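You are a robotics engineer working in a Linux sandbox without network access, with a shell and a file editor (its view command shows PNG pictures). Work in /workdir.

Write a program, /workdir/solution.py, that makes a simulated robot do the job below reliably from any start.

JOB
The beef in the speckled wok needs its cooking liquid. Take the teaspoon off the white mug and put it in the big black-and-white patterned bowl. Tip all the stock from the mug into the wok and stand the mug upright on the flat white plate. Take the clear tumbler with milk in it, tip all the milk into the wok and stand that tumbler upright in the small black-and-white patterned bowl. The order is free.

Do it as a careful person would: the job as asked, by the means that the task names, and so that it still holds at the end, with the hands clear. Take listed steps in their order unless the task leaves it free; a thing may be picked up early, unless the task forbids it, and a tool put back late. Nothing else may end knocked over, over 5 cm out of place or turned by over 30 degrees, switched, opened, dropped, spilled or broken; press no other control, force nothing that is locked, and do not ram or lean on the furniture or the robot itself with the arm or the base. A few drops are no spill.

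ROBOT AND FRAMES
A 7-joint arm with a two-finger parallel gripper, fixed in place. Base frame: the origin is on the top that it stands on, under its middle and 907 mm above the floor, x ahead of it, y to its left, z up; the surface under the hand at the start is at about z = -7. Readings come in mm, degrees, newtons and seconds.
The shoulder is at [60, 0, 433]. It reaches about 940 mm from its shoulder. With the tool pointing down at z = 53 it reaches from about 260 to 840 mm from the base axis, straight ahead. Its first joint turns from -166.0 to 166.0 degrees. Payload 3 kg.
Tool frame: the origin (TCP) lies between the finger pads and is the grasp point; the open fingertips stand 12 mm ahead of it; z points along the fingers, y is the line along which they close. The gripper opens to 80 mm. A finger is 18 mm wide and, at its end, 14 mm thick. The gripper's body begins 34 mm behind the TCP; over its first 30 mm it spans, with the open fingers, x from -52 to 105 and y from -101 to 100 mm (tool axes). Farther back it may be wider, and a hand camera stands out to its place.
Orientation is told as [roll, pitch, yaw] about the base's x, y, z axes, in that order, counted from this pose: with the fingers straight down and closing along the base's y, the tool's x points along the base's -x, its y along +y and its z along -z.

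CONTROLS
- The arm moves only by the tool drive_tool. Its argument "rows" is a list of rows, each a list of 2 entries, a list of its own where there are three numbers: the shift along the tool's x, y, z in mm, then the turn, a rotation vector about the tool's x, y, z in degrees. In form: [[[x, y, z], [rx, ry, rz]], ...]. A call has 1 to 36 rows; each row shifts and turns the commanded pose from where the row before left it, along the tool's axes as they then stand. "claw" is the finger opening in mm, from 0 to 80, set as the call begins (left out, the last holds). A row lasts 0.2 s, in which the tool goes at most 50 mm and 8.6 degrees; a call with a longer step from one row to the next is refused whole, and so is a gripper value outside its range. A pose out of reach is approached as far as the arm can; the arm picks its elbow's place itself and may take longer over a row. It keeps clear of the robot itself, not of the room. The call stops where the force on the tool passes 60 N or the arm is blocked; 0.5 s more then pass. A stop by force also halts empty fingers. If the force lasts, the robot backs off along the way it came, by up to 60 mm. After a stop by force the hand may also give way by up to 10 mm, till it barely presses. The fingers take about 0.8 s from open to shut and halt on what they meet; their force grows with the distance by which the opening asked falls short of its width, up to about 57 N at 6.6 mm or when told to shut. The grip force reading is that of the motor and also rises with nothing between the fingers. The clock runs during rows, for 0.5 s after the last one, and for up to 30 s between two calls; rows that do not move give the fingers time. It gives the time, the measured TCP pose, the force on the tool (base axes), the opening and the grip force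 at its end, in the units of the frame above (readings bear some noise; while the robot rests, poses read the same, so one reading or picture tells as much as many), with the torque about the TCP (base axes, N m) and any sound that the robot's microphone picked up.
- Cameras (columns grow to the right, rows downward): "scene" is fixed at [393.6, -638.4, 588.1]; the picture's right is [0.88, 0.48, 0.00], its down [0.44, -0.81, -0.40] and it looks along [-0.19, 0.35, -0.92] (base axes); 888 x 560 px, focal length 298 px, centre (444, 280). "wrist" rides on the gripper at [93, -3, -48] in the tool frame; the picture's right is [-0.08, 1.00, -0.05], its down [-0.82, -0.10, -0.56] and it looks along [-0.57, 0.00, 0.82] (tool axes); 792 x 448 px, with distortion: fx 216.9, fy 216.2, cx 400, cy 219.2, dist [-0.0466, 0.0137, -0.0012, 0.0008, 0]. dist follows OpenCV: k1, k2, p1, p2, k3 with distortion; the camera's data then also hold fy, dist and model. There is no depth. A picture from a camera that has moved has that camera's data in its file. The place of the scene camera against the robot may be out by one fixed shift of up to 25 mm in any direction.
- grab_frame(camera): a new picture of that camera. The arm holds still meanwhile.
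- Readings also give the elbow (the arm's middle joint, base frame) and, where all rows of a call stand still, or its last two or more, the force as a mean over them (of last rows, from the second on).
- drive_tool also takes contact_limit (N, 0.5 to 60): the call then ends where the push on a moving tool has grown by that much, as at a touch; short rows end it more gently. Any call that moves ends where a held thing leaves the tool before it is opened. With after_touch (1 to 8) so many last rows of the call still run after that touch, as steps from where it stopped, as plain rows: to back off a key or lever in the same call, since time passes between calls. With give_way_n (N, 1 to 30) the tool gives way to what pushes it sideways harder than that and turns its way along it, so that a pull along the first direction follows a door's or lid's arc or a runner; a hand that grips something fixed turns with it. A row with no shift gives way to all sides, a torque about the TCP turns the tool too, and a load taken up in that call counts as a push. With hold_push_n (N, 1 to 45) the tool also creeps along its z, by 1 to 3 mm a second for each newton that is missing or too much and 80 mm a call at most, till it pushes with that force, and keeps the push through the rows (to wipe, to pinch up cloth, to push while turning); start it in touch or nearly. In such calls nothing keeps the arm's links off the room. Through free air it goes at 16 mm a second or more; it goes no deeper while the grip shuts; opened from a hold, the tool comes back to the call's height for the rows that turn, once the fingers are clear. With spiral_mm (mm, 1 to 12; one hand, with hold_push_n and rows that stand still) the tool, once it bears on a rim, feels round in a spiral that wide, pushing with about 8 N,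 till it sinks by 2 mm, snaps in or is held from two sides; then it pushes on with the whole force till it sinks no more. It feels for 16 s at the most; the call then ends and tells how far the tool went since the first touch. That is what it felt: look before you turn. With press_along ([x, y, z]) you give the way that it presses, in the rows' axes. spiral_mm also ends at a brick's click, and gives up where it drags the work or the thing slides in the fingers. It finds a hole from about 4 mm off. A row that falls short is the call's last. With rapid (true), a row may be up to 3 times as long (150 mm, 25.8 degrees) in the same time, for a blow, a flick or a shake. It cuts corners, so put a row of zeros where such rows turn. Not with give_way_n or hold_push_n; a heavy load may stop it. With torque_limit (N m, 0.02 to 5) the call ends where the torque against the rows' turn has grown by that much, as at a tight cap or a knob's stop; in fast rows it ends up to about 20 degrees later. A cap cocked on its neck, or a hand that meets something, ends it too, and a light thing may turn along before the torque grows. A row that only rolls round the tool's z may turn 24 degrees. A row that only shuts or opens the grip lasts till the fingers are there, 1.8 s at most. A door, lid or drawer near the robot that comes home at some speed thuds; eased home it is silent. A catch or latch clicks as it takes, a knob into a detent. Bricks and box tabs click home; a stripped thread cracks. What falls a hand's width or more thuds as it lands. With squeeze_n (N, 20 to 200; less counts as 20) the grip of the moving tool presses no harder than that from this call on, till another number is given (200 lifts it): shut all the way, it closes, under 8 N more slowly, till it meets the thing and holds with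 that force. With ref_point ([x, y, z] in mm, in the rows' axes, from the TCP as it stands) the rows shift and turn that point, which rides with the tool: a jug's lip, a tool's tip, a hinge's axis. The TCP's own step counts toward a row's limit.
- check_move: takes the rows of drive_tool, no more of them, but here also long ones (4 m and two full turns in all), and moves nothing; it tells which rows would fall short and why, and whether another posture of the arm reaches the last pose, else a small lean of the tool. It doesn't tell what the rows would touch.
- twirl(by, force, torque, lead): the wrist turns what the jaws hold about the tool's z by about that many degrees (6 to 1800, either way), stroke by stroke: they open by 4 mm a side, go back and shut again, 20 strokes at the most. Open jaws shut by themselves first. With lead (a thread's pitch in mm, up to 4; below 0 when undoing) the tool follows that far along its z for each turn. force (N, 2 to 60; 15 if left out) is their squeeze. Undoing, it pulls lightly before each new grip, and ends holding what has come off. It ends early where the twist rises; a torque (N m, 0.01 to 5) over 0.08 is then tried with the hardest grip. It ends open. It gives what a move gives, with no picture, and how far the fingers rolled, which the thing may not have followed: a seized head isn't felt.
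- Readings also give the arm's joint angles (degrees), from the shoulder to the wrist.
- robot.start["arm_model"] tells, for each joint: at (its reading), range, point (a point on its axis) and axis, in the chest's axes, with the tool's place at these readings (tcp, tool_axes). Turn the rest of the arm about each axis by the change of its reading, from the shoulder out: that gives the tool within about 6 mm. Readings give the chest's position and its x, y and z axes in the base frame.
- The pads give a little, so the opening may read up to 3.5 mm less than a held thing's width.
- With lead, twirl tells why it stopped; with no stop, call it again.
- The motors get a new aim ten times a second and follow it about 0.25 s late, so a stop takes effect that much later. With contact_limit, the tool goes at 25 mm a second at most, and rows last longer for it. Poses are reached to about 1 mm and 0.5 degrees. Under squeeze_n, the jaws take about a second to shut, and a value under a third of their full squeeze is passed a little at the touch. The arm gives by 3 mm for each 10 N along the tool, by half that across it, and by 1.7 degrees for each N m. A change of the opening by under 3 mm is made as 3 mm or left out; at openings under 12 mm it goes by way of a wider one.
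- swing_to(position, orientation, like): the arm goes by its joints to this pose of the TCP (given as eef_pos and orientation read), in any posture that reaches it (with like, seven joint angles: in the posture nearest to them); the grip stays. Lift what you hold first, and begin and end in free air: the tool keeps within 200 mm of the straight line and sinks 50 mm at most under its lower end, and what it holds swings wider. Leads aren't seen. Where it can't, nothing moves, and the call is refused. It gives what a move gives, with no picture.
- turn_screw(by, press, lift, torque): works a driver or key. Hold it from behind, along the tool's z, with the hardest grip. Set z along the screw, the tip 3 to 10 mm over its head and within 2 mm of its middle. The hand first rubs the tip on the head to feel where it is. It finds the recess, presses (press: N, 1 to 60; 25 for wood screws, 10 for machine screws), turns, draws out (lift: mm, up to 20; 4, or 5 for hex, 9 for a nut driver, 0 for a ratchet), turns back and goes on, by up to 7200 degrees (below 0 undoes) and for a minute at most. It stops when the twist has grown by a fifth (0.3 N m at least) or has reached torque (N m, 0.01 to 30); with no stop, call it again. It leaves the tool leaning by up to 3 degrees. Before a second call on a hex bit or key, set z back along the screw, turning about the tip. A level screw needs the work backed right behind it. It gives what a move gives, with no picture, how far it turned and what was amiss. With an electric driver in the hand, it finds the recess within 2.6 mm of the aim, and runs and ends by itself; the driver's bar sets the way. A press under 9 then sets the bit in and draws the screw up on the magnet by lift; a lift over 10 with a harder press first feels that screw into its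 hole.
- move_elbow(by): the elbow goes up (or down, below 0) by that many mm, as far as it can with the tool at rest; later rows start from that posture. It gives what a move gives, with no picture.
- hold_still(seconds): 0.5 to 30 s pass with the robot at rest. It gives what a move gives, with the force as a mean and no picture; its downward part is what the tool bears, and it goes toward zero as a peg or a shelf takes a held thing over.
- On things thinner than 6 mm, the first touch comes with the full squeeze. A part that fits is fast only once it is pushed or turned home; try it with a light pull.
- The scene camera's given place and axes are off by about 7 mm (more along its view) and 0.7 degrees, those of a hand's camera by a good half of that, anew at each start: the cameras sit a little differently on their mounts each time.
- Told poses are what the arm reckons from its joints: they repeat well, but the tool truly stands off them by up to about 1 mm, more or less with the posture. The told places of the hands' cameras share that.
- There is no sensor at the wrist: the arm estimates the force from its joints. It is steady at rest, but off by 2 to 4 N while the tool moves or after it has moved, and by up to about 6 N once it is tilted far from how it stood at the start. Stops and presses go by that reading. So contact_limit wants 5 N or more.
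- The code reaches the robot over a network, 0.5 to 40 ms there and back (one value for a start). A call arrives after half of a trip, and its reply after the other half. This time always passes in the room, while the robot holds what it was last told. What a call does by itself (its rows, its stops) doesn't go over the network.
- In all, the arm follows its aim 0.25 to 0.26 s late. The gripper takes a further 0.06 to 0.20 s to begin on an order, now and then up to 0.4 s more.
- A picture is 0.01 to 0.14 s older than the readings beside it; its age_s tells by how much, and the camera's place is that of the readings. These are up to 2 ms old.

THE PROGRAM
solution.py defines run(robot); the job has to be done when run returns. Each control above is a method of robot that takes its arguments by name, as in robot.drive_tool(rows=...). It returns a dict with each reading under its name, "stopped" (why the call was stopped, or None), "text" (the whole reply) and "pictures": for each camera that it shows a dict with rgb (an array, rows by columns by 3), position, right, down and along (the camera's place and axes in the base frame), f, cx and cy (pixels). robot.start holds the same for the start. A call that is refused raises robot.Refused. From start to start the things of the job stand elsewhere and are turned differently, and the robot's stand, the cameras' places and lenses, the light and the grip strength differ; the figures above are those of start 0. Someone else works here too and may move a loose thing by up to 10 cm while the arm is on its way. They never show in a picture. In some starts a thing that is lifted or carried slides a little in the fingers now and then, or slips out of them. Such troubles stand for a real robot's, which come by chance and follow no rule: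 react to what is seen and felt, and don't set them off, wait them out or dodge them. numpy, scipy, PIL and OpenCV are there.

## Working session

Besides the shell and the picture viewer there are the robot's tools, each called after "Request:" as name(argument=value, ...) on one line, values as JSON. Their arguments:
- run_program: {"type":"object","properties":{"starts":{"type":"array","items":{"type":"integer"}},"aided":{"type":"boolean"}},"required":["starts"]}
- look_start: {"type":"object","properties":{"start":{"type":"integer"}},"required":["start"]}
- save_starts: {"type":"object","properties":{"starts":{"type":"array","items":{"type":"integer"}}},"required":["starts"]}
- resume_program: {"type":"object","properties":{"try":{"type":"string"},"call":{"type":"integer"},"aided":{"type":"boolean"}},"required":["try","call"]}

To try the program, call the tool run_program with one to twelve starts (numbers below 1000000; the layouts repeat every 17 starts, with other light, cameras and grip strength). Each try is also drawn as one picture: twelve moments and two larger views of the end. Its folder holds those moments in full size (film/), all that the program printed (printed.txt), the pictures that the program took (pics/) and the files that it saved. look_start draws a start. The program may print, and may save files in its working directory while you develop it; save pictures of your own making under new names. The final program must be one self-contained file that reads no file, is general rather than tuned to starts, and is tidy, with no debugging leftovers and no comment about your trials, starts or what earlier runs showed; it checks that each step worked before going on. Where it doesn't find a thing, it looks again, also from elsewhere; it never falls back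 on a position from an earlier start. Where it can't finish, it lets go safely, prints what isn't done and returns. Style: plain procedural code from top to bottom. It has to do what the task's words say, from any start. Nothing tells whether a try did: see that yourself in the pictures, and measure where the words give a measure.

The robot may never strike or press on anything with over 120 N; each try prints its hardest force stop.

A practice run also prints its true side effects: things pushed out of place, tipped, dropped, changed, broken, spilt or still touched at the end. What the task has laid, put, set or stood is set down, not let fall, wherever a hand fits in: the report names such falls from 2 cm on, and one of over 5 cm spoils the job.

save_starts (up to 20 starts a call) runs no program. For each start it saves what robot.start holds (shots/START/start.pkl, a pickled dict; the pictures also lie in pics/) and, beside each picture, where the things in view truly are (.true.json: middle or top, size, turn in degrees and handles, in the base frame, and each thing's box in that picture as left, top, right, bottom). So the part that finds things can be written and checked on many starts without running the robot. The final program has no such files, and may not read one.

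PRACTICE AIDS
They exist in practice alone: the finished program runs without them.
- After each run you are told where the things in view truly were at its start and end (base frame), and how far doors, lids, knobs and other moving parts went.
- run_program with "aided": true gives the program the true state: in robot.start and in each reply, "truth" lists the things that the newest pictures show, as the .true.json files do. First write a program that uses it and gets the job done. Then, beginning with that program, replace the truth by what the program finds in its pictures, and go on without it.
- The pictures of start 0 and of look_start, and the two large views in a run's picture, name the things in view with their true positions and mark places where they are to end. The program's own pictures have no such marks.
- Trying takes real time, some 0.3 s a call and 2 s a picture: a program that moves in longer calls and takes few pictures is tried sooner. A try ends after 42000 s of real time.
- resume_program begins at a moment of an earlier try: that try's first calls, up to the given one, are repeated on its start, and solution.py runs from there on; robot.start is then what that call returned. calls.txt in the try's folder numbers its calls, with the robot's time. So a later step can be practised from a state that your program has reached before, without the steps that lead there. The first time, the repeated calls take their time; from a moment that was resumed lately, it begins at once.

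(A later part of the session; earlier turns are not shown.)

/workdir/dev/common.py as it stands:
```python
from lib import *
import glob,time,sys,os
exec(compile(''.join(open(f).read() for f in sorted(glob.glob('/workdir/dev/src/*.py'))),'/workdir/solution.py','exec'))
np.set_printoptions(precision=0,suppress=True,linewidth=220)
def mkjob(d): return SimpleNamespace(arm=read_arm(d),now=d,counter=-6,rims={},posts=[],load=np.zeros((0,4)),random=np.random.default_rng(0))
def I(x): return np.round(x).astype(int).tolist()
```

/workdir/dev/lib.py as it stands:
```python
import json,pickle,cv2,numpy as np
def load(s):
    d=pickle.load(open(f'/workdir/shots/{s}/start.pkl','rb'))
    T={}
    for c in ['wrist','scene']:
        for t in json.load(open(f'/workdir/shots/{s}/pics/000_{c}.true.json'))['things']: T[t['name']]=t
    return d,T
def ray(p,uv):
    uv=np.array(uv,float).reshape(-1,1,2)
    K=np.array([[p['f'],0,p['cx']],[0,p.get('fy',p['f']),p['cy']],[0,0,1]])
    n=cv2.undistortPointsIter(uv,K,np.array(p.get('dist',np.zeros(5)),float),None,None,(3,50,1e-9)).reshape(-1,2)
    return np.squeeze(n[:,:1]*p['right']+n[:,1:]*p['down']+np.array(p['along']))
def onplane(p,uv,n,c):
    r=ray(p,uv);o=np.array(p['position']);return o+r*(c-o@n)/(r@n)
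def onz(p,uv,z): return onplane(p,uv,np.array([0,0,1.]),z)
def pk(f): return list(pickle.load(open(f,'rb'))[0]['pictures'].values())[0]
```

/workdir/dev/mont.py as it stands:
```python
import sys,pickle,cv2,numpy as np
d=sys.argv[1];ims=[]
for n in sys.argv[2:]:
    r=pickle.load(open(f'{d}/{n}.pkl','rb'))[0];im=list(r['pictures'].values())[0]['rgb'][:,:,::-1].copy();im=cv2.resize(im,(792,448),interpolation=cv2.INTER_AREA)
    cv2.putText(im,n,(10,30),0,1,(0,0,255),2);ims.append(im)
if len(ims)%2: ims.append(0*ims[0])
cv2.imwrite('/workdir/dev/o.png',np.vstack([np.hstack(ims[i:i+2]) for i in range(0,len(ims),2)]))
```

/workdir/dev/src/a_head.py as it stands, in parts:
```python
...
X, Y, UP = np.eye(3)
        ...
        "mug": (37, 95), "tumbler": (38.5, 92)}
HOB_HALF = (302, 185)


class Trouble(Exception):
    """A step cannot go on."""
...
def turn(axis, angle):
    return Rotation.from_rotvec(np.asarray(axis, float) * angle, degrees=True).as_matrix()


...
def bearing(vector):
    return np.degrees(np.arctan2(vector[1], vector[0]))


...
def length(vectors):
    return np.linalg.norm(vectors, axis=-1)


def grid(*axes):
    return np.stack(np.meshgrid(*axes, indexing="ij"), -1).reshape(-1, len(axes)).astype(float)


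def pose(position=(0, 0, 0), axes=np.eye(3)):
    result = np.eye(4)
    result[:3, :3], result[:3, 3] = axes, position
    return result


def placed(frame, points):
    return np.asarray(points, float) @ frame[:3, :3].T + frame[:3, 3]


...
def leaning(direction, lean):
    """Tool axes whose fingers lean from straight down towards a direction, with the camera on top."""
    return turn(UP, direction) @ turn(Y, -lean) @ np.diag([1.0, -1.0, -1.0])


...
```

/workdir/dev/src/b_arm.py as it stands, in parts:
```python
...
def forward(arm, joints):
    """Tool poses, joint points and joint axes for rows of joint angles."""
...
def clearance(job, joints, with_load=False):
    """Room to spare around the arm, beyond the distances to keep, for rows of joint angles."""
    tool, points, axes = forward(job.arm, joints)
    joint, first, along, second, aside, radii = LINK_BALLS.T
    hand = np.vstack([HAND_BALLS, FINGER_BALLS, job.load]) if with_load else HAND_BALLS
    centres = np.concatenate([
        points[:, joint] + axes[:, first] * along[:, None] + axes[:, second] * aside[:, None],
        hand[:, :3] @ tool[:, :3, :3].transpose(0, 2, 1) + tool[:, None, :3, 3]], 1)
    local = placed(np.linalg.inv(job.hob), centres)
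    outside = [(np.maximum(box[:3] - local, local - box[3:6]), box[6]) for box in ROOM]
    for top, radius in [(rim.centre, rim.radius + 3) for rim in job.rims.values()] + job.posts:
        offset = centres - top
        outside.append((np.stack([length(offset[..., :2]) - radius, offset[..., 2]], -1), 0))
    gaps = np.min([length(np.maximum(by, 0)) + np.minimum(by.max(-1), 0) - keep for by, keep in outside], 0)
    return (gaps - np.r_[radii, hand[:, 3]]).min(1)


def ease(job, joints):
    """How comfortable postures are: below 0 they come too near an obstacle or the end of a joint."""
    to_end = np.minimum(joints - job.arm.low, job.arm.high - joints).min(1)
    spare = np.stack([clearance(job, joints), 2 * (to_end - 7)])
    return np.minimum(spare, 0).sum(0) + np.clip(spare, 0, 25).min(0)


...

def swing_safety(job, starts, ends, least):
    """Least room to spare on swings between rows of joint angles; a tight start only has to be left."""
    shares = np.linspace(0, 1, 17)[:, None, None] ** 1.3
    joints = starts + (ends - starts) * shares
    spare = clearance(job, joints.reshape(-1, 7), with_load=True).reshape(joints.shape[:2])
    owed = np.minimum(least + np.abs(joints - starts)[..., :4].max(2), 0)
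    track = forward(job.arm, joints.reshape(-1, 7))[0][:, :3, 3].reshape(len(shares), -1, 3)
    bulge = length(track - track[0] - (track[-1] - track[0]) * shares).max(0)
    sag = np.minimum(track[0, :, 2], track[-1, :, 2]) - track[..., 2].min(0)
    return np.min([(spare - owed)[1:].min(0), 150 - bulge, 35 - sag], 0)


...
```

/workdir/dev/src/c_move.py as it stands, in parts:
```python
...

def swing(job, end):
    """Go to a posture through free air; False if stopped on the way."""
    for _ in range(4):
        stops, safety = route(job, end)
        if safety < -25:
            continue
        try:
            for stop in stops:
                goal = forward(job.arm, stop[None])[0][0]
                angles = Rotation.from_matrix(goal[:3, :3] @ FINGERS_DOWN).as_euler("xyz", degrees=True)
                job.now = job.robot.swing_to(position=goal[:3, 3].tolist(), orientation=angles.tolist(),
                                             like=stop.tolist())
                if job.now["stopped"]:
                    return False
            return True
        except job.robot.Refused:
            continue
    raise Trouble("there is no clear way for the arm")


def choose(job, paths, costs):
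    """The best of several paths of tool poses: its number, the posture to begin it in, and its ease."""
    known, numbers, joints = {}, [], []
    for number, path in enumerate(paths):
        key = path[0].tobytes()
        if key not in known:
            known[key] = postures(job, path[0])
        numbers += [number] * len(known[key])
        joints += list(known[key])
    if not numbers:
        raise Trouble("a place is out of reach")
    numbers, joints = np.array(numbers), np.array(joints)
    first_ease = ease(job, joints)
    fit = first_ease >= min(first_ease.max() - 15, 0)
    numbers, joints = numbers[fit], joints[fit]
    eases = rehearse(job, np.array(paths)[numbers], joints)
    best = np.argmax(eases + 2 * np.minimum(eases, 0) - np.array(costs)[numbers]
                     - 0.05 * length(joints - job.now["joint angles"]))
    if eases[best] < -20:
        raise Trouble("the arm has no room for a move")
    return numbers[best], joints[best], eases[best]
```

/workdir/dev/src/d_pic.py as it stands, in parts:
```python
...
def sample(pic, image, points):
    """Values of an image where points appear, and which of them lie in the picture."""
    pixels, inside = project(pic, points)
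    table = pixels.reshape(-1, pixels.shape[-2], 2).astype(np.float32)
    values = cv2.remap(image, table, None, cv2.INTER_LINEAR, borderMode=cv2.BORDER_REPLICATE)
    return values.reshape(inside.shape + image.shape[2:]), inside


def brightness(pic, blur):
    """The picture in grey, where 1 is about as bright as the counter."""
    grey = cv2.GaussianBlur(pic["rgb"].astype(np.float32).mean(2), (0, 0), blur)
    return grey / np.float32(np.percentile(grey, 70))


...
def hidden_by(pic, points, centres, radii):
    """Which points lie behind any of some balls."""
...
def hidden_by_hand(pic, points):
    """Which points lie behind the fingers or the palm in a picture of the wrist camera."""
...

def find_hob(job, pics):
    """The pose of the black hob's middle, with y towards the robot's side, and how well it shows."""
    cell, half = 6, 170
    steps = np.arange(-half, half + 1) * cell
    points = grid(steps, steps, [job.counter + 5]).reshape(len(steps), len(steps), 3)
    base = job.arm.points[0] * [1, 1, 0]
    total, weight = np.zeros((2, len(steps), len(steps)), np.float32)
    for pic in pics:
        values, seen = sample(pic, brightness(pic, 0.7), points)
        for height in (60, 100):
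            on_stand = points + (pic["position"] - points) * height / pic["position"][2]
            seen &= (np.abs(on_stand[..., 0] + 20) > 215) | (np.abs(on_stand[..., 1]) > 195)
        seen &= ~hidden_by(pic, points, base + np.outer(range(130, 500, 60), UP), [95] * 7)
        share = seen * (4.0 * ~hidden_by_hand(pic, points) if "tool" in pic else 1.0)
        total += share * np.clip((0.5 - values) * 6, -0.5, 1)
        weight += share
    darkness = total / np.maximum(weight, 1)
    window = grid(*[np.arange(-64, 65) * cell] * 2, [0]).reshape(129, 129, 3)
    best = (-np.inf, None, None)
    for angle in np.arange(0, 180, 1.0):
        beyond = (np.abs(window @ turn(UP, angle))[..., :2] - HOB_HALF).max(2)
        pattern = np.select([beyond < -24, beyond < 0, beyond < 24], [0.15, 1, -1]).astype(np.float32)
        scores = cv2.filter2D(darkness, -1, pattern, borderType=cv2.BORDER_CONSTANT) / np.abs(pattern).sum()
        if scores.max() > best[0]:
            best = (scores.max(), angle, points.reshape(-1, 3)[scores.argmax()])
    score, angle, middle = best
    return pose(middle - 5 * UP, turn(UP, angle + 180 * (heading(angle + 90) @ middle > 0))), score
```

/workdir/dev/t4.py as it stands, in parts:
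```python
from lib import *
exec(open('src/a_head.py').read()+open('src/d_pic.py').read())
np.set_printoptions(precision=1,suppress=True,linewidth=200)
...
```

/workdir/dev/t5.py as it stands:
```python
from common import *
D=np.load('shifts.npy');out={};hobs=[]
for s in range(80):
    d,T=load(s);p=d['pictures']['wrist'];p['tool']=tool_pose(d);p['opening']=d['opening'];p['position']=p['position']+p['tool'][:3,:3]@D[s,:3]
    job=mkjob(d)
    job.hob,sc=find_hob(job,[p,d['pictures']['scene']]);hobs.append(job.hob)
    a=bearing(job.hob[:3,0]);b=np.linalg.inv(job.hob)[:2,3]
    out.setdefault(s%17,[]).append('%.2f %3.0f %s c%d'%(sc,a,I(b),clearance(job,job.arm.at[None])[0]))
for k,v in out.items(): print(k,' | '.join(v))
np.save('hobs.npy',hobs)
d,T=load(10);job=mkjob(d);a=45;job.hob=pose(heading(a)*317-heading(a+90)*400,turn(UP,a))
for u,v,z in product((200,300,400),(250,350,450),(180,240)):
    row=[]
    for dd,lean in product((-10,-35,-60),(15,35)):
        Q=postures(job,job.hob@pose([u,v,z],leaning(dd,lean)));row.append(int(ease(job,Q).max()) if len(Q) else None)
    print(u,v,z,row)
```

```bash
cd /workdir/dev && cat study.py; python mont.py ../runs/003_start0 a0 a1 a2 a3 a4 a5; python - <<'E'
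from common import *
H=np.load('hobs.npy')
for s in range(34):
    d,T=load(s)
    Hi=np.linalg.inv(H[s]);job=mkjob(d);job.hob=H[s]
    print(s,I(d['joint angles']),'tcp',I(placed(Hi,d['eef_pos'])),'elb',I(placed(Hi,d['elbow'])),'yaw',I(bearing(H[s][:3,0])),'base',I(Hi[:2,3]),I(d['eef_pos']),I(d['orientation']),I(clearance(job,np.array([d['joint angles']]))))
E
```

```text
from lib import *
from base import *
import itertools,sys,time
KK=json.load(open('kitchen.json'))
def H(p=(0,0,0),R=np.eye(3)):
    T=np.eye(4);T[:3,:3]=R;T[:3,3]=p;return T
def follow(M,K,Q,W,cyl):
    "W: N x k x 4 x 4"
    gap=np.full(len(Q),1e3);room=gap.copy();miss=0*gap;low=gap.copy();jerk=0*gap
    for k in range(1,W.shape[1]):
        a,b=W[:,k-1],W[:,k];w=Rot.from_matrix(b[:,:3,:3]@a[:,:3,:3].transpose(0,2,1)).as_rotvec();d=b[:,:3,3]-a[:,:3,3]
        n=int(max(np.linalg.norm(w,axis=1).max()/.25,np.linalg.norm(d,axis=1).max()/50))+1
        for i in range(1,n+1):
            Q2,m=IK(M,a[:,:3,3]+d*i/n,Rot.from_rotvec(w*i/n).as_matrix()@a[:,:3,:3],Q,3);jerk=np.maximum(jerk,np.abs(Q2-Q).max(1));Q=Q2
            miss=np.maximum(miss,m);gap=np.minimum(gap,GAP(M,K,Q));room=np.minimum(room,ROOM(M,Q))
    return Q,gap,room,miss,jerk
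def scene(s):
    d,T=load(s);M=model(d);K=kitchen_of(KK[str(s)][0]);z=T['mug']['foot_top_z'][0]
    c=lambda n:np.array([*T[n]['centre'][:2],z])
    return M,K,dict(mug=c('teaspoon'),tum=c('tumbler'),plate=c('side plate'),small=c('cereal bowl'),big=c('serving bowl'),wok=c('speckled wok')-90.5*heading(T['speckled wok']['yaw']),yaw=T['mug']['yaw'])
if __name__=='__main__':
  cup,dest=sys.argv[1:3];res={}
  for s in (0,1,7,8,10,12,13):
    M,K,O=scene(s);sh=M['pt'][0];Ws=[];Qs=[];keys=[]
    for cam,al,sd,dpsi in itertools.product((0,1),(20,35),(1,-1),(-30,0,30)):
        G=H([0,sd*37,-12],aim(0,al)@turn(UP,0 if cam else 180));psi=bearing(O[cup]-sh)+dpsi
        C0=H(O[cup]+UP*93,turn(UP,psi));g=H(UP*60)@C0@G
        Q=postures(M,g[:3,3],g[:3,:3],(-180,) if cam else (0,))[::2]
        for de,phi in itertools.product((0,40),(70,100,130,-170,-140)):
            de*=-sd;lip=heading(de)*39;y=K[0]+phi-de
            W=[H(UP*60)@C0,H(UP*120)@C0]
            for th,z,f in((0,215,.6),(55,180,.8),(110,140,1)):
                W.append(H(O['wok']+UP*z,turn(UP,psi+(y-psi)*f)@turn(heading(de+90),th))@H(-lip))
            W=np.array(W)@G
            for q in Q: Ws.append(W);Qs.append(q);keys.append((cam,al,sd,dpsi,abs(de),phi))
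    Q,gap,room,miss,jerk=follow(M,K,np.array(Qs),np.array(Ws),[])
    sc=np.minimum(gap/3,room)-100*(miss>3)
    for k,v,q0,q in zip(keys,sc,Qs,Q):
        if v>res.setdefault(k,{}).get(s,(-999,))[0]: res[k][s]=(v,q0,q)
  L=sorted(res,key=lambda k:-min(v[0] for v in res[k].values())+100*(7-len(res[k])))
  for k in L[:14]+[k for k in L if k[0]][:3]+[k for k in L if k[5]<0][:3]: print(k,[int(v[0]) for v in res[k].values()],*[x.round().astype(int) for x in res[k][10][1:]])
0 [-52, -28, 0, 144, 0, 64, -52] tcp [119, 389, 454] elb [-346, 450, 757] yaw -45 base [-314, 399] [299, -313, 448] [0, 0, 0] [1]
1 [26, -14, 25, 135, 7, 58, 47] tcp [172, 482, 420] elb [-278, 410, 764] yaw 39 base [-329, 413] [346, 369, 414] [0, 0, 0] [-49]
2 [-62, -32, -2, 156, -2, 56, -63] tcp [65, 274, 396] elb [-344, 469, 751] yaw -38 base [-302, 396] [214, -322, 390] [0, 0, 0] [-6]
3 [18, -16, 3, 147, 1, 49, 20] tcp [123, 548, 370] elb [-284, 403, 766] yaw 0 base [-336, 402] [459, 146, 364] [0, 0, 0] [-54]
4 [-2, -50, -82, 133, -55, 69, -53] tcp [57, 49, 346] elb [-387, 197, 649] yaw -43 base [-305, 372] [45, -483, 340] [0, 0, 0] [-41]
5 [-80, -13, 2, 142, 1, 51, -78] tcp [84, 187, 379] elb [-257, 459, 765] yaw -39 base [-314, 425] [159, -436, 373] [0, 0, 0] [-46]
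6 [2, -21, 2, 142, 1, 59, 4] tcp [142, 462, 430] elb [-317, 428, 764] yaw 0 base [-342, 426] [484, 36, 424] [0, 0, 0] [-32]
7 [-64, -17, 26, 143, 9, 53, -45] tcp [81, 181, 387] elb [-253, 471, 763] yaw -2 base [-333, 433] [405, -266, 381] [0, 0, 0] [-36]
8 [-29, -11, 42, 137, 9, 51, 6] tcp [226, 478, 377] elb [-211, 447, 761] yaw 4 base [-302, 406] [522, 108, 371] [0, 0, 0] [-13]
9 [-79, -16, 1, 138, 0, 59, -78] tcp [115, 181, 430] elb [-264, 441, 765] yaw -43 base [-300, 393] [160, -438, 424] [0, 0, 0] [-60]
10 [5, -33, 49, 134, 26, 70, 40] tcp [118, 500, 470] elb [-358, 473, 735] yaw 41 base [-338, 389] [271, 383, 464] [0, 0, 0] [24]
11 [-10, -21, -2, 141, -1, 60, -12] tcp [-627, 532, 434] elb [-506, 87, 764] yaw -117 base [-492, 66] [476, -91, 428] [0, 0, 0] [23]
12 [-24, -34, -10, 151, -7, 63, -29] tcp [54, 245, 437] elb [-372, 439, 746] yaw -6 base [-321, 413] [355, -206, 431] [0, 0, 0] [-40]
13 [-41, -5, 0, 133, 0, 52, -41] tcp [220, 508, 383] elb [-221, 491, 761] yaw -43 base [-320, 448] [435, -325, 377] [0, 0, 0] [30]
14 [-81, -40, -1, 159, -1, 61, -82] tcp [-164, 111, 415] elb [-286, 559, 733] yaw -7 base [-305, 416] [102, -320, 409] [0, 0, 0] [-15]
15 [-3, -36, -9, 151, -6, 65, -8] tcp [-3, 355, 446] elb [-471, 399, 744] yaw -4 base [-414, 410] [406, -84, 440] [0, 0, 0] [-20]
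16 [-56, -6, -1, 128, 0, 58, -57] tcp [-927, 910, 422] elb [-1087, 482, 762] yaw -127 base [-1068, 390] [331, -425, 416] [0, 0, 0] [471]
17 [-106, -32, -1, 158, -1, 54, -107] tcp [-135, 141, 384] elb [-345, 535, 751] yaw -45 base [-339, 407] [-44, -333, 378] [0, 0, 0] [-19]
18 [21, -26, 19, 150, 10, 55, 33] tcp [143, 386, 399] elb [-305, 430, 757] yaw 40 base [-297, 421] [359, 256, 393] [0, 0, 0] [-30]
19 [-73, -27, 0, 154, 0, 52, -73] tcp [62, 214, 381] elb [-294, 476, 759] yaw -37 base [-287, 400] [167, -359, 375] [0, 0, 0] [-26]
20 [-44, -30, 1, 151, 1, 59, -43] tcp [-119, 152, 422] elb [-450, 473, 754] yaw 1 base [-449, 410] [334, -252, 416] [0, 0, 0] [-50]
21 [-57, -14, 0, 134, 0, 60, -57] tcp [184, 304, 438] elb [-262, 425, 766] yaw -42 base [-307, 386] [310, -389, 432] [0, 0, 0] [-34]
22 [-115, -19, 18, 153, 8, 46, -103] tcp [-58, 109, 345] elb [-263, 475, 763] yaw -41 base [-325, 401] [10, -395, 339] [0, 0, 0] [-56]
23 [-92, -24, 30, 156, 16, 47, -76] tcp [-133, 86, 345] elb [-249, 493, 757] yaw 1 base [-353, 432] [226, -342, 339] [0, 0, 0] [-52]
24 [-13, -46, -56, 159, -44, 60, -34] tcp [-139, 98, 342] elb [-509, 359, 693] yaw -6 base [-367, 396] [196, -320, 336] [0, 0, 0] [0]
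25 [-41, -29, 10, 158, 6, 50, -36] tcp [21, 187, 367] elb [-341, 431, 755] yaw -1 base [-348, 366] [367, -185, 361] [0, 0, 0] [-53]
26 [-9, -18, -8, 144, -3, 54, -15] tcp [123, 618, 397] elb [-272, 409, 765] yaw -43 base [-305, 388] [470, -123, 391] [0, 0, 0] [-45]
27 [18, -32, 4, 159, 3, 52, 20] tcp [54, 243, 374] elb [-358, 403, 751] yaw 42 base [-318, 400] [381, 132, 368] [0, 0, 0] [-50]
28 [-22, -36, -14, 148, -8, 68, -30] tcp [76, 446, 465] elb [-396, 387, 742] yaw -39 base [-333, 402] [346, -223, 459] [0, 0, 0] [-21]
29 [-60, -34, -2, 155, -1, 60, -61] tcp [-60, 134, 416] elb [-323, 513, 746] yaw -6 base [-316, 419] [224, -310, 410] [0, 0, 0] [-35]
30 [-82, -9, 2, 138, 0, 52, -80] tcp [40, 184, 383] elb [-321, 434, 764] yaw -45 base [-390, 407] [147, -462, 377] [0, 0, 0] [-61]
31 [-58, -12, 19, 146, 6, 45, -43] tcp [134, 190, 345] elb [-202, 439, 764] yaw -5 base [-290, 426] [402, -272, 339] [0, 0, 0] [-46]
32 [8, -36, 9, 147, 6, 69, 14] tcp [46, 545, 472] elb [-397, 369, 743] yaw -7 base [-337, 382] [400, 116, 466] [0, 0, 0] [-42]
33 [-75, -28, 0, 154, 0, 54, -75] tcp [32, 239, 391] elb [-343, 485, 757] yaw -42 base [-323, 404] [154, -360, 385] [0, 0, 0] [-10]
```

View /workdir/dev/o.png

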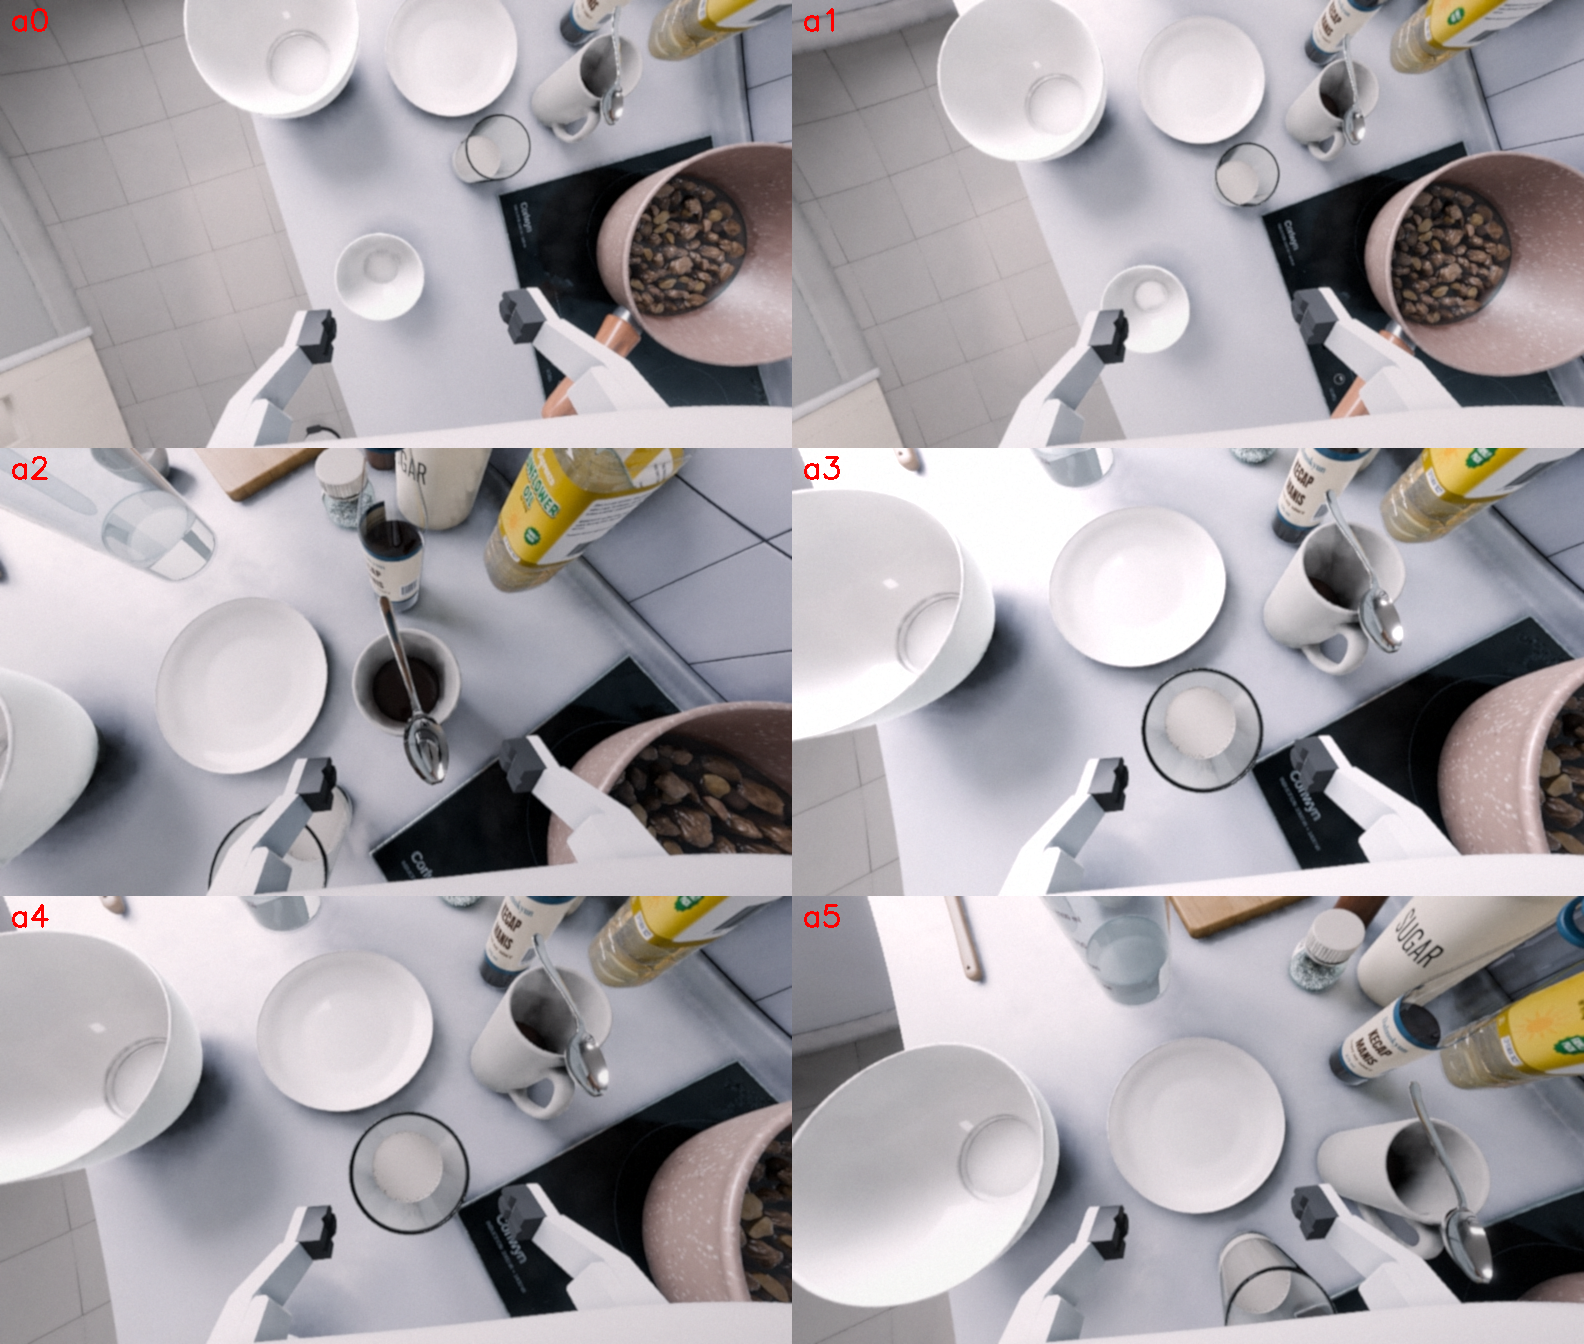

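```bash
cd /workdir/dev && python - <<'E'
import re
f='src/d_pic.py';s=open(f).read()
i=s.index('def find_hob')
s=s[:i]+'''def find_hob(job, pics):
    """The pose of the middle of the black hob, at whose front corner the robot stands, and how well it shows."""
    cell, half = 6, 170
    steps = np.arange(-half, half + 1) * cell
    points = grid(steps, steps, [job.counter + 5]).reshape(len(steps), len(steps), 3)
    column = job.arm.points[0] * [1, 1, 0] + np.outer(range(130, 500, 60), UP)
    total, weight = np.zeros((2, len(steps), len(steps)), np.float32)
    for pic in pics:
        values, seen = sample(pic, brightness(pic, 0.7), points)
        for height in (60, 100):
            on_stand = points + (pic["position"] - points) * height / pic["position"][2]
            seen &= (np.abs(on_stand[..., 0] + 20) > 215) | (np.abs(on_stand[..., 1]) > 195)
        seen &= ~hidden_by(pic, points, column, [95] * len(column))
        share = seen * (4.0 * ~hidden_by_hand(pic, points) if "tool" in pic else 1.0)
        total += share * np.clip((0.5 - values) * 6, -0.5, 1)
        weight += share
    darkness = total / np.maximum(weight, 1)
    window = grid(*[np.arange(-64, 65) * cell] * 2, [0]).reshape(129, 129, 3)
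    beyond = (np.abs(window[8:-8, 8:-8, :2]) - HOB_HALF).max(2)
    pattern = np.select([beyond < -24, beyond < 0, beyond < 24], [0.15, 1, -1]).astype(np.float32)
    shifts = window[56:-56, 56:-56].reshape(-1, 3)
    best = (-np.inf, None)
    for axes in [turn(UP, angle) for angle in range(-90, 91)]:
        table = ((window + HOB_FROM_STAND) @ axes.T / cell + half)[..., 1::-1].astype(np.float32)
        scores = cv2.matchTemplate(cv2.remap(darkness, table, None, cv2.INTER_LINEAR), pattern, cv2.TM_CCORR)
        scores = scores.ravel() / np.abs(pattern).sum() - 0.02 * (length(shifts) / 50) ** 2
        if scores.max() > best[0]:
            best = (scores.max(), pose(axes @ (shifts[scores.argmax()] + HOB_FROM_STAND) + UP * job.counter, axes))
    return best[::-1]


'''
open(f,'w').write(s)
f='src/a_head.py';s=open(f).read()
s=s.replace("HOB_HALF = (302, 185)\n","HOB_HALF = (302, 185)\nHOB_FROM_STAND = (317, -405, 0)  # roughly, in the hob's axes\n")
open(f,'w').write(s)
E
sed -i '/^d,T=load(10)/,$d' t5.py; time python t5.py; cat kitchen.json; python -c "
from lib import *
for s in (0,1,2,3): print(load(s)[1].keys())
print(load(0)[1]['teaspoon'],load(0)[1]['mug'],load(0)[1]['speckled wok'])"
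```

```text
0 0.53 -46 [-323, 399] c4 | 0.46 -44 [-329, 411] c-16 | 0.52 -45 [-317, 405] c-50 | 0.42 -45 [-335, 411] c-49 | 0.50 -45 [-305, 405] c-58
1 0.50  40 [-323, 417] c-46 | 0.41  39 [-305, 411] c-39 | 0.37  39 [-305, 405] c-59 | 0.43  41 [-311, 423] c-45 | 0.46  39 [-323, 405] c-57
2 0.50 -39 [-311, 393] c-7 | 0.47 -37 [-287, 399] c-26 | 0.54 -37 [-281, 405] c-20 | 0.37 -38 [-299, 393] c-30 | 0.47 -39 [-293, 375] c-52
3 0.31   0 [-335, 399] c-56 | 0.31   2 [-323, 417] c-46 | 0.35   1 [-347, 405] c-56 | 0.25   3 [-323, 423] c-37 | 0.26   1 [-329, 405] c-49
4 0.46 -43 [-305, 369] c-41 | 0.51 -41 [-299, 387] c-36 | 0.46 -42 [-299, 363] c-58 | 0.44 -41 [-281, 393] c-50 | 0.50 -42 [-311, 369] c-64
5 0.48 -39 [-311, 423] c-48 | 0.49 -41 [-323, 399] c-58 | 0.24 -41 [-329, 399] c-16 | 0.47 -41 [-329, 399] c-23 | 0.51 -40 [-317, 411] c-11
6 0.37   0 [-341, 429] c-29 | 0.38   0 [-359, 429] c-52 | 0.25   1 [-335, 435] c-9 | 0.29   1 [-323, 429] c-35 | 0.24   1 [-323, 435] c-41
7 0.38  -2 [-335, 429] c-39 | 0.45  -5 [-359, 399] c-3 | 0.38  -6 [-347, 393] c-53 | 0.39  -5 [-347, 399] c-49 | 0.24  -4 [-347, 411] c-44
8 0.39   4 [-299, 405] c-14 | 0.38   1 [-335, 381] c-44 | 0.44   1 [-323, 375] c-31 | 0.29   7 [-329, 435] c-10 | 0.44   1 [-341, 381] c-34
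9 0.48 -43 [-299, 393] c-59 | 0.52 -43 [-305, 393] c-40 | 0.48 -42 [-323, 399] c-37 | 0.39 -43 [-293, 393] c-50 | 0.41 -44 [-317, 381] c-66
10 0.46  42 [-329, 393] c25 | 0.51  42 [-317, 399] c-50 | 0.49  42 [-329, 399] c-53 | 0.47  42 [-329, 393] c-34 | 0.45  42 [-329, 399] c-51
11 0.21 -38 [-323, 411] c-26 | 0.27 -38 [-323, 411] c-23 | 0.25 -37 [-311, 417] c-39 | 0.48 -39 [-317, 411] c-10 | 0.48 -40 [-311, 393] c-56
12 0.37  -6 [-323, 411] c-41 | 0.42  -6 [-317, 417] c-37 | 0.27  -5 [-317, 423] c-55 | 0.40  -6 [-311, 417] c-50
13 0.21 -44 [-329, 447] c30 | 0.27 -45 [-335, 405] c-63 | 0.46 -44 [-317, 417] c-56 | 0.47 -46 [-341, 405] c-35
14 0.46  -7 [-305, 411] c-19 | 0.34  -5 [-293, 429] c-43 | 0.37  -7 [-293, 411] c-17 | 0.39  -6 [-305, 417] c-31
15 0.34  -3 [-311, 411] c-24 | 0.46  -6 [-329, 387] c-45 | 0.38  -6 [-323, 423] c-25 | 0.31  -2 [-311, 423] c-24
16 0.17 -36 [-305, 453] c-18 | 0.48 -41 [-317, 411] c-4 | 0.14 -39 [-317, 423] c-23 | 0.44 -40 [-317, 417] c-51
{"0": [-45.0, [-66.0, -504.0, -2.0]], "1": [39.0, [516.0, -108.0, -2.0]], "2": [-37.5, [-6.0, -498.0, -2.0]], "3": [-1.5, [450.0, -408.0, -2.0]], "4": [-43.5, [-30.0, -474.0, -2.0]], "5": [-40.5, [-30.0, -528.0, -2.0]], "6": [0.0, [348.0, -426.0, -2.0]], "7": [-6.0, [318.0, -462.0, -2.0]], "8": [1.5, [330.0, -390.0, -2.0]], "9": [-43.5, [-48.0, -492.0, -2.0]], "10": [43.5, [516.0, -84.0, -2.0]], "11": [-39.0, [6.0, -528.0, -2.0]], "12": [-4.5, [276.0, -492.0, -2.0]], "13": [-43.5, [-72.0, -552.0, -2.0]], "14": [-9.0, [246.0, -456.0, -2.0]], "15": [-6.0, [330.0, -438.0, -2.0]], "16": [-39.0, [-30.0, -570.0, -2.0]], "17": [-45.0, [-54.0, -528.0, -2.0]], "18": [40.5, [504.0, -138.0, -2.0]], "19": [-37.5, [-18.0, -492.0, -2.0]]}dict_keys(['teaspoon', 'serving bowl', 'mug', 'speckled wok', 'side plate', 'tumbler',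 'cereal bowl'])
dict_keys(['teaspoon', 'serving bowl', 'mug', 'speckled wok', 'side plate', 'tumbler', 'cereal bowl'])
dict_keys(['teaspoon', 'serving bowl', 'mug', 'speckled wok', 'side plate', 'tumbler', 'cereal bowl', 'left zone key', 'minus key', 'plus key'])
dict_keys(['teaspoon', 'serving bowl', 'mug', 'speckled wok', 'side plate', 'tumbler', 'cereal bowl'])
{'name': 'teaspoon', 'centre': [276.0, -766.0, 94.0], 'size': [140.0, 29.0, 14.0], 'yaw': 115.0, 'tilt': 3, 'foot_top_z': [85.0, 103.0], 'handles': [[284.0, -784.0, 93.0]], 'box': [322, 402, 349, 515]} {'name': 'mug', 'centre': [268.0, -750.0, 40.0], 'size': [116.0, 78.0, 95.0], 'yaw': 115.0, 'tilt': 0, 'foot_top_z': [-7.0, 88.0], 'handles': [[245.0, -701.0, 48.0]], 'box': [306, 398, 375, 488]} {'name': 'speckled wok', 'centre': [33.0, -566.0, 51.0], 'size': [469.0, 288.0, 106.0], 'yaw': 72.0, 'tilt': 0, 'foot_top_z': [-2.0, 104.0], 'handles': [[78.0, -431.0, 83.0]], 'box': [159, 191, 396, 390]}
real	0m19.111s
user	0m18.421s
sys	0m0.734s
```

```bash
cd /workdir/dev && python - <<'E'
f='src/b_arm.py';s=open(f).read()
s=s.replace('''    """Room to spare around the arm, beyond the distances to keep, for rows of joint angles."""''','''    """Room to spare around each ball of the arm, beyond the distances to keep, for rows of joint angles."""''')
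s=s.replace("    return (gaps - np.r_[radii, hand[:, 3]]).min(1)","    return gaps - np.r_[radii, hand[:, 3]]")
s=s.replace("np.stack([clearance(job, joints), 2","np.stack([clearance(job, joints).min(1), 2")
i=s.index('def swing_safety')
s=s[:i]+'''def swing_safety(job, starts, ends):
    """Least room to spare on swings between rows of joint angles; a part that starts too near has to draw away."""
    shares = np.linspace(0, 1, 17)[:, None, None] ** 1.3
    joints = starts + (ends - starts) * shares
    spare = clearance(job, joints.reshape(-1, 7), with_load=True).reshape(*joints.shape[:2], -1)
    owed = np.minimum(spare[0] + np.abs(joints - starts)[..., :4].max(2, keepdims=True), 0)
    track = forward(job.arm, joints.reshape(-1, 7))[0][:, :3, 3].reshape(len(shares), -1, 3)
    bulge = length(track - track[0] - (track[-1] - track[0]) * shares).max(0)
    sag = np.minimum(track[0, :, 2], track[-1, :, 2]) - track[..., 2].min(0)
    return np.min([(spare - owed)[1:].min((0, 2)), 150 - bulge, 35 - sag], 0)


def route(job, end):
    """Joint angles to swing through on the way to a posture, and the room to spare on that way."""
    start = np.array([job.now["joint angles"]])
    enough = min(clearance(job, end[None], with_load=True).min(), 0)
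    direct = swing_safety(job, start, end)[0]
    if direct >= enough - 1:
        return [end], direct
    stops = start + (end - start) * job.random.uniform(0.1, 0.8, (600, 1))
    stops += job.random.normal(size=stops.shape) * [22, 14, 22, 14, 15, 10, 10]
    stops = np.clip(stops, job.arm.low + 10, job.arm.high - 10)
    stops = stops[np.argsort(-np.minimum(clearance(job, stops, with_load=True).min(1), 10), kind="stable")[:200]]
    safety = np.minimum(swing_safety(job, start, stops), swing_safety(job, stops, end))
    best = np.argmax(np.minimum(safety, 3) - 0.05 * (length(stops - start) + length(stops - end)))
    return ([stops[best], end], safety[best]) if safety[best] > direct else ([end], direct)


def way_out(job):
    """A posture close by that takes every part of the arm that is near the hood straight away from it."""
    start = np.array([job.now["joint angles"]])
    steps = job.random.normal(size=(3000, 7)) * [1, 1, 1, 1, 0, 0, 0]
    steps *= 25 / length(steps)[:, None]
    steps = steps[((start + steps > job.arm.low + 10) & (start + steps < job.arm.high - 12)).all(1)]
    before = clearance(job, start)
    gains = [((clearance(job, start + steps * share) - before) / share + 2 * np.maximum(before, 0)).min(1)
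             for share in (0.1, 1)]
    heights = forward(job.arm, start + steps)[0][:, 2, 3]
    return (start + steps)[np.argmax(np.min(gains + [heights - 220], 0))]


'''
open(f,'w').write(s)
f='src/c_move.py';s=open(f).read()
i=s.index('def swing(');j=s.index('def choose')
s=s[:i]+'''def swing_straight(job, end):
    goal = forward(job.arm, end[None])[0][0]
    angles = Rotation.from_matrix(goal[:3, :3] @ FINGERS_DOWN).as_euler("xyz", degrees=True)
    job.now = job.robot.swing_to(position=goal[:3, 3].tolist(), orientation=angles.tolist(), like=end.tolist())
    if job.now["stopped"]:
        raise Trouble("the arm was stopped on its way")


def swing(job, end):
    """Go to a posture through free air."""
    for _ in range(4):
        stops, safety = route(job, end)
        if safety < -25:
            continue
        try:
            for stop in stops:
                swing_straight(job, stop)
            return
        except job.robot.Refused:
            continue
    raise Trouble("there is no clear way for the arm")


'''+s[j:]
open(f,'w').write(s)
E
cat > t6.py <<'E'
from common import *
H=np.load('hobs.npy')
for s in range(0,40):
    d,T=load(s);job=mkjob(d);job.hob=H[s];q0=np.array(d['joint angles'])
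    t=time.time();q=way_out(job)
    c=[int(clearance(job,(q0+(q-q0)*k)[None]).min()) for k in(0,.2,.5,1)]
    job.now={'joint angles':q}
    n,e,ez=choose(job,[[job.hob@pose([250,300,240],leaning(-35,35)),job.hob@pose([400,380,240],leaning(-35,35))]],[0])
    st,saf=route(job,e)
    print(s,I(q-q0),c,I(placed(np.linalg.inv(job.hob),forward(job.arm,q[None])[0][0,:3,3])),I(e),int(ez),len(st),int(saf),'%.1f'%(time.time()-t))
E
python t6.py
```

```text
0 [-6, -18, 16, 3, 0, 0, 0] [4, 20, 46, 78] [84, 453, 539] [-15, 25, -42, 145, 4, -15, -152] 21 2 3 0.4
1 [1, -15, 20, 3, 0, 0, 0] [-46, -35, -19, 10] [109, 614, 463] [89, 27, -51, 147, 9, -13, -147] 25 2 -2 0.3
2 [-11, 5, 21, 6, 0, 0, 0] [-6, 3, 19, 36] [23, 319, 321] [-3, 24, -45, 149, 6, -17, -153] 18 2 5 0.3
3 [-12, 1, 19, 10, 0, 0, 0] [-56, -50, -41, -25] [43, 542, 294] [44, 26, -49, 148, 6, -14, -148] 23 2 0 0.3
4 [0, -25, -3, 2, 0, 0, 0] [-41, -17, 19, 83] [79, 92, 325] [-1, 25, -48, 150, 8, -16, -151] 19 2 -107 0.3
5 [-1, -11, 16, 16, 0, 0, 0] [-48, -29, 0, 46] [46, 305, 332] [-12, 24, -41, 147, 3, -17, -154] 17 2 4 0.3
6 [-12, -8, 21, 1, 0, 0, 0] [-29, -21, -6, 22] [129, 516, 467] [35, 25, -43, 146, 7, -15, -153] 22 2 3 0.3
7 [12, -11, 7, 18, 0, 0, 0] [-39, -16, 15, 64] [22, 306, 320] [33, 25, -43, 147, 7, -16, -153] 20 2 2 0.3
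8 [0, -21, 13, -1, 0, 0, 0] [-14, 3, 29, 74] [212, 577, 476] [52, 24, -52, 154, 7, -18, -149] 16 2 4 0.3
9 [-4, -12, 7, 20, 0, 0, 0] [-59, -47, -29, 2] [22, 254, 361] [-7, 23, -46, 150, 5, -18, -152] 16 2 3 0.3
10 [-6, -23, 9, 0, 0, 0, 0] [25, 48, 84, 145] [113, 519, 511] [97, 29, -54, 146, 3, -11, -139] 21 2 -20 0.3
11 [1, 17, 18, -1, 0, 0, 0] [-26, -10, 12, 52] [21, 732, 311] [-8, 25, -41, 146, 5, -16, -154] 20 1 11 0.2
12 [-12, 1, 19, 10, 0, 0, 0] [-41, -29, -11, 17] [5, 280, 364] [34, 25, -47, 149, 7, -16, -152] 19 2 -6 0.3
13 [15, 4, 19, 2, 0, 0, 0] [30, 40, 57, 89] [94, 781, 336] [-27, 25, -34, 142, 0, -16, -156] 20 1 26 0.2
14 [11, 1, 23, 2, 0, 0, 0] [-19, -12, 0, 22] [-46, 182, 386] [35, 23, -49, 152, 6, -18, -151] 16 2 0 0.3
15 [-4, -13, 19, 10, 0, 0, 0] [-24, -11, 8, 44] [55, 409, 444] [40, 24, -49, 152, 7, -17, -151] 17 2 -6 0.3
16 [10, -11, 19, 7, 0, 0, 0] [-18, 1, 35, 56] [206, 548, 450] [-16, 23, -38, 147, -1, -18, -155] 15 1 21 0.2
17 [-4, -1, 24, 4, 0, 0, 0] [-16, -6, 9, 40] [-77, 204, 354] [-16, 25, -40, 144, 3, -15, -153] 21 2 8 0.3
18 [-3, -20, 15, -2, 0, 0, 0] [-39, -23, 4, 56] [131, 455, 510] [92, 26, -53, 151, 9, -14, -146] 23 2 -16 0.3
19 [-3, 1, 25, 2, 0, 0, 0] [-26, -12, 10, 46] [94, 314, 345] [1, 23, -48, 153, 3, -19, -151] 13 2 7 0.3
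20 [7, -2, 22, 10, 0, 0, 0] [-46, -29, -2, 45] [20, 296, 345] [43, 25, -47, 149, 8, -16, -152] 19 2 4 0.3
21 [-6, -9, 20, 9, 0, 0, 0] [-35, -24, -11, 13] [155, 396, 422] [-2, 24, -47, 151, 5, -17, -152] 17 2 4 0.3
22 [11, -10, 18, 9, 0, 0, 0] [-57, -38, -4, 56] [8, 247, 325] [-9, 25, -42, 146, 6, -15, -154] 21 2 7 0.3
23 [13, -9, 19, 6, 0, 0, 0] [-52, -33, -1, 59] [-44, 207, 317] [34, 27, -43, 142, 1, -13, -147] 25 2 11 0.3
24 [-2, -16, -19, 3, 0, 0, 0] [-3, 17, 43, 89] [-164, 115, 309] [35, 28, -46, 143, 3, -12, -146] 25 2 -82 0.3
25 [-15, -3, 20, 3, 0, 0, 0] [-44, -34, -20, 3] [11, 197, 347] [50, 27, -51, 148, 8, -13, -147] 25 2 -24 0.3
26 [-8, 20, 9, -8, 0, 0, 0] [-40, -25, -4, 23] [142, 639, 298] [-8, 24, -45, 149, 5, -17, -153] 18 1 11 0.2
27 [-15, -3, 20, 3, 0, 0, 0] [-50, -40, -23, 3] [38, 243, 359] [97, 28, -53, 148, 11, -12, -146] 22 2 -44 0.3
28 [-16, -5, 18, 5, 0, 0, 0] [-23, -11, 7, 38] [61, 446, 463] [-8, 25, -41, 146, 5, -16, -154] 20 2 4 0.3
29 [6, 2, 24, 5, 0, 0, 0] [-37, -25, -6, 34] [12, 252, 361] [33, 24, -47, 150, 6, -17, -152] 18 2 10 0.3
30 [-4, -15, 8, 18, 0, 0, 0] [-63, -50, -28, 8] [18, 257, 353] [-16, 26, -40, 143, 3, -14, -152] 23 2 3 0.3
31 [0, -18, 8, 15, 0, 0, 0] [-43, -26, 2, 50] [71, 256, 343] [34, 22, -49, 154, 3, -20, -151] 12 2 5 0.3
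32 [-9, -13, 19, 4, 0, 0, 0] [-45, -29, -4, 40] [19, 566, 491] [40, 26, -50, 149, 7, -14, -148] 23 2 -9 0.3
33 [9, 2, 23, 6, 0, 0, 0] [-4, 13, 42, 51] [47, 401, 325] [-12, 24, -41, 147, 4, -16, -154] 19 2 6 0.3
34 [5, -5, 20, 13, 0, 0, 0] [-50, -36, -12, 32] [-47, 232, 360] [-15, 24, -41, 146, 5, -16, -154] 19 2 4 0.3
35 [-5, -23, 6, -5, 0, 0, 0] [-59, -54, -45, -23] [213, 543, 573] [93, 26, -53, 151, 12, -14, -148] 23 2 -18 0.3
36 [-8, -2, 23, -3, 0, 0, 0] [-20, -13, -1, 20] [198, 544, 440] [0, 22, -49, 154, 2, -20, -151] 12 2 3 0.3
37 [9, -7, 19, 11, 0, 0, 0] [-56, -33, 1, 60] [21, 294, 325] [43, 27, -47, 145, 4, -13, -146] 25 2 7 0.3
38 [-1, 4, 25, 3, 0, 0, 0] [-58, -50, -37, -15] [156, 614, 399] [3, 24, -50, 151, 8, -16, -150] 19 2 0 0.3
39 [11, 10, 20, -3, 0, 0, 0] [-16, -5, 12, 48] [103, 749, 325] [-9, 26, -42, 145, 4, -15, -151] 22 1 14 0.2
```

```bash
cd /workdir/dev && python - <<'E'
f='src/b_arm.py';s=open(f).read()
i=s.index('def route');j=s.index('def way_out')
s=s[:i]+'''def route(job, end):
    """Joint angles to swing through on the way to a posture, and the room to spare on that way."""
    start = np.array(job.now["joint angles"])
    enough = min(clearance(job, end[None], with_load=True).min(), 0) - 3
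    best = (swing_safety(job, start[None], end)[0], [end])
    for count in (1, 2, 3):
        stops = np.linspace(start, end, count + 2)
        for spread in (1, 1, 0.7, 0.5, 0.3):
            if best[0] >= enough:
                break
            ways = np.tile(stops, (100, 1, 1))
            ways[1:, 1:-1] += job.random.normal(size=(99, count, 7)) * [22, 14, 22, 14, 15, 10, 25] * spread
            ways[:, 1:-1] = np.clip(ways[:, 1:-1], job.arm.low + 10, job.arm.high - 12)
            safety = np.min([swing_safety(job, ways[:, leg], ways[:, leg + 1]) for leg in range(count + 1)], 0)
            pick = np.argmax(np.minimum(safety, 3) - 0.05 * length(np.diff(ways, axis=1)).sum(1))
            stops = ways[pick]
            if safety[pick] > best[0]:
                best = (safety[pick], stops[1:])
    return best[::-1]


'''+s[j:]
open(f,'w').write(s)
E
sed -i 's/range(0,40)/range(80)/; s/\[250,300,240\]/[280,320,240]/' t6.py; python t6.py | awk '{print $1,$(NF-3),$(NF-2),$(NF-1),$NF}' | paste - - - - - - - -
```

```text
0 25 2 4 0.2	1 25 2 -1 0.3	2 25 2 2 0.2	3 25 2 0 0.2	4 25 2 -78 2.0	5 24 2 7 0.2	6 25 2 7 0.2	7 25 2 9 0.2
8 24 2 11 0.2	9 24 2 4 0.3	10 25 4 -15 1.9	11 25 1 20 0.1	12 25 2 -2 0.2	13 25 1 30 0.2	14 23 2 -1 0.2	15 25 2 8 0.3
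16 21 1 25 0.2	17 25 2 5 0.2	18 25 3 -4 2.0	19 20 2 7 0.2	20 25 2 2 0.3	21 24 2 4 0.2	22 25 2 4 0.2	23 25 2 4 0.2
24 25 2 -39 2.0	25 25 2 -1 0.5	26 25 1 9 0.1	27 25 2 -15 2.0	28 25 2 11 0.2	29 25 2 1 0.2	30 25 2 2 0.2	31 19 2 3 0.2
32 25 2 4 0.4	33 25 2 3 0.2	34 25 2 15 0.2	35 25 3 -8 2.0	36 19 2 3 0.2	37 25 2 2 0.3	38 25 2 0 0.2	39 25 1 22 0.2
40 25 2 7 0.2	41 25 2 3 0.4	42 25 4 -3 2.0	43 25 2 7 0.2	44 25 3 -12 2.0	45 24 2 1 0.2	46 25 2 4 0.2	47 25 2 10 0.2
48 21 2 -30 2.0	49 24 2 6 0.2	50 25 2 3 0.2	51 25 2 18 0.2	52 25 2 0 0.3	53 23 2 5 0.2	54 25 2 -2 0.2	55 20 2 5 0.2
56 25 2 3 0.2	57 24 1 1 0.2	58 25 2 0 0.3	59 25 2 9 0.2	60 23 2 7 0.2	61 25 3 -91 2.0	62 25 2 3 0.3	63 24 2 2 0.2
64 25 2 14 0.2	65 23 3 -57 2.0	66 24 2 3 0.2	67 25 2 12 0.2	68 24 2 9 0.2	69 25 4 -8 2.0	70 24 2 -1 0.3	71 24 2 0 0.2
72 25 2 0 0.2	73 24 2 5 0.2	74 25 2 0 0.2	75 25 2 -1 0.2	76 25 2 0 0.4	77 25 2 0 0.3	78 25 3 -13 2.0	79 25 2 2 0.3
```

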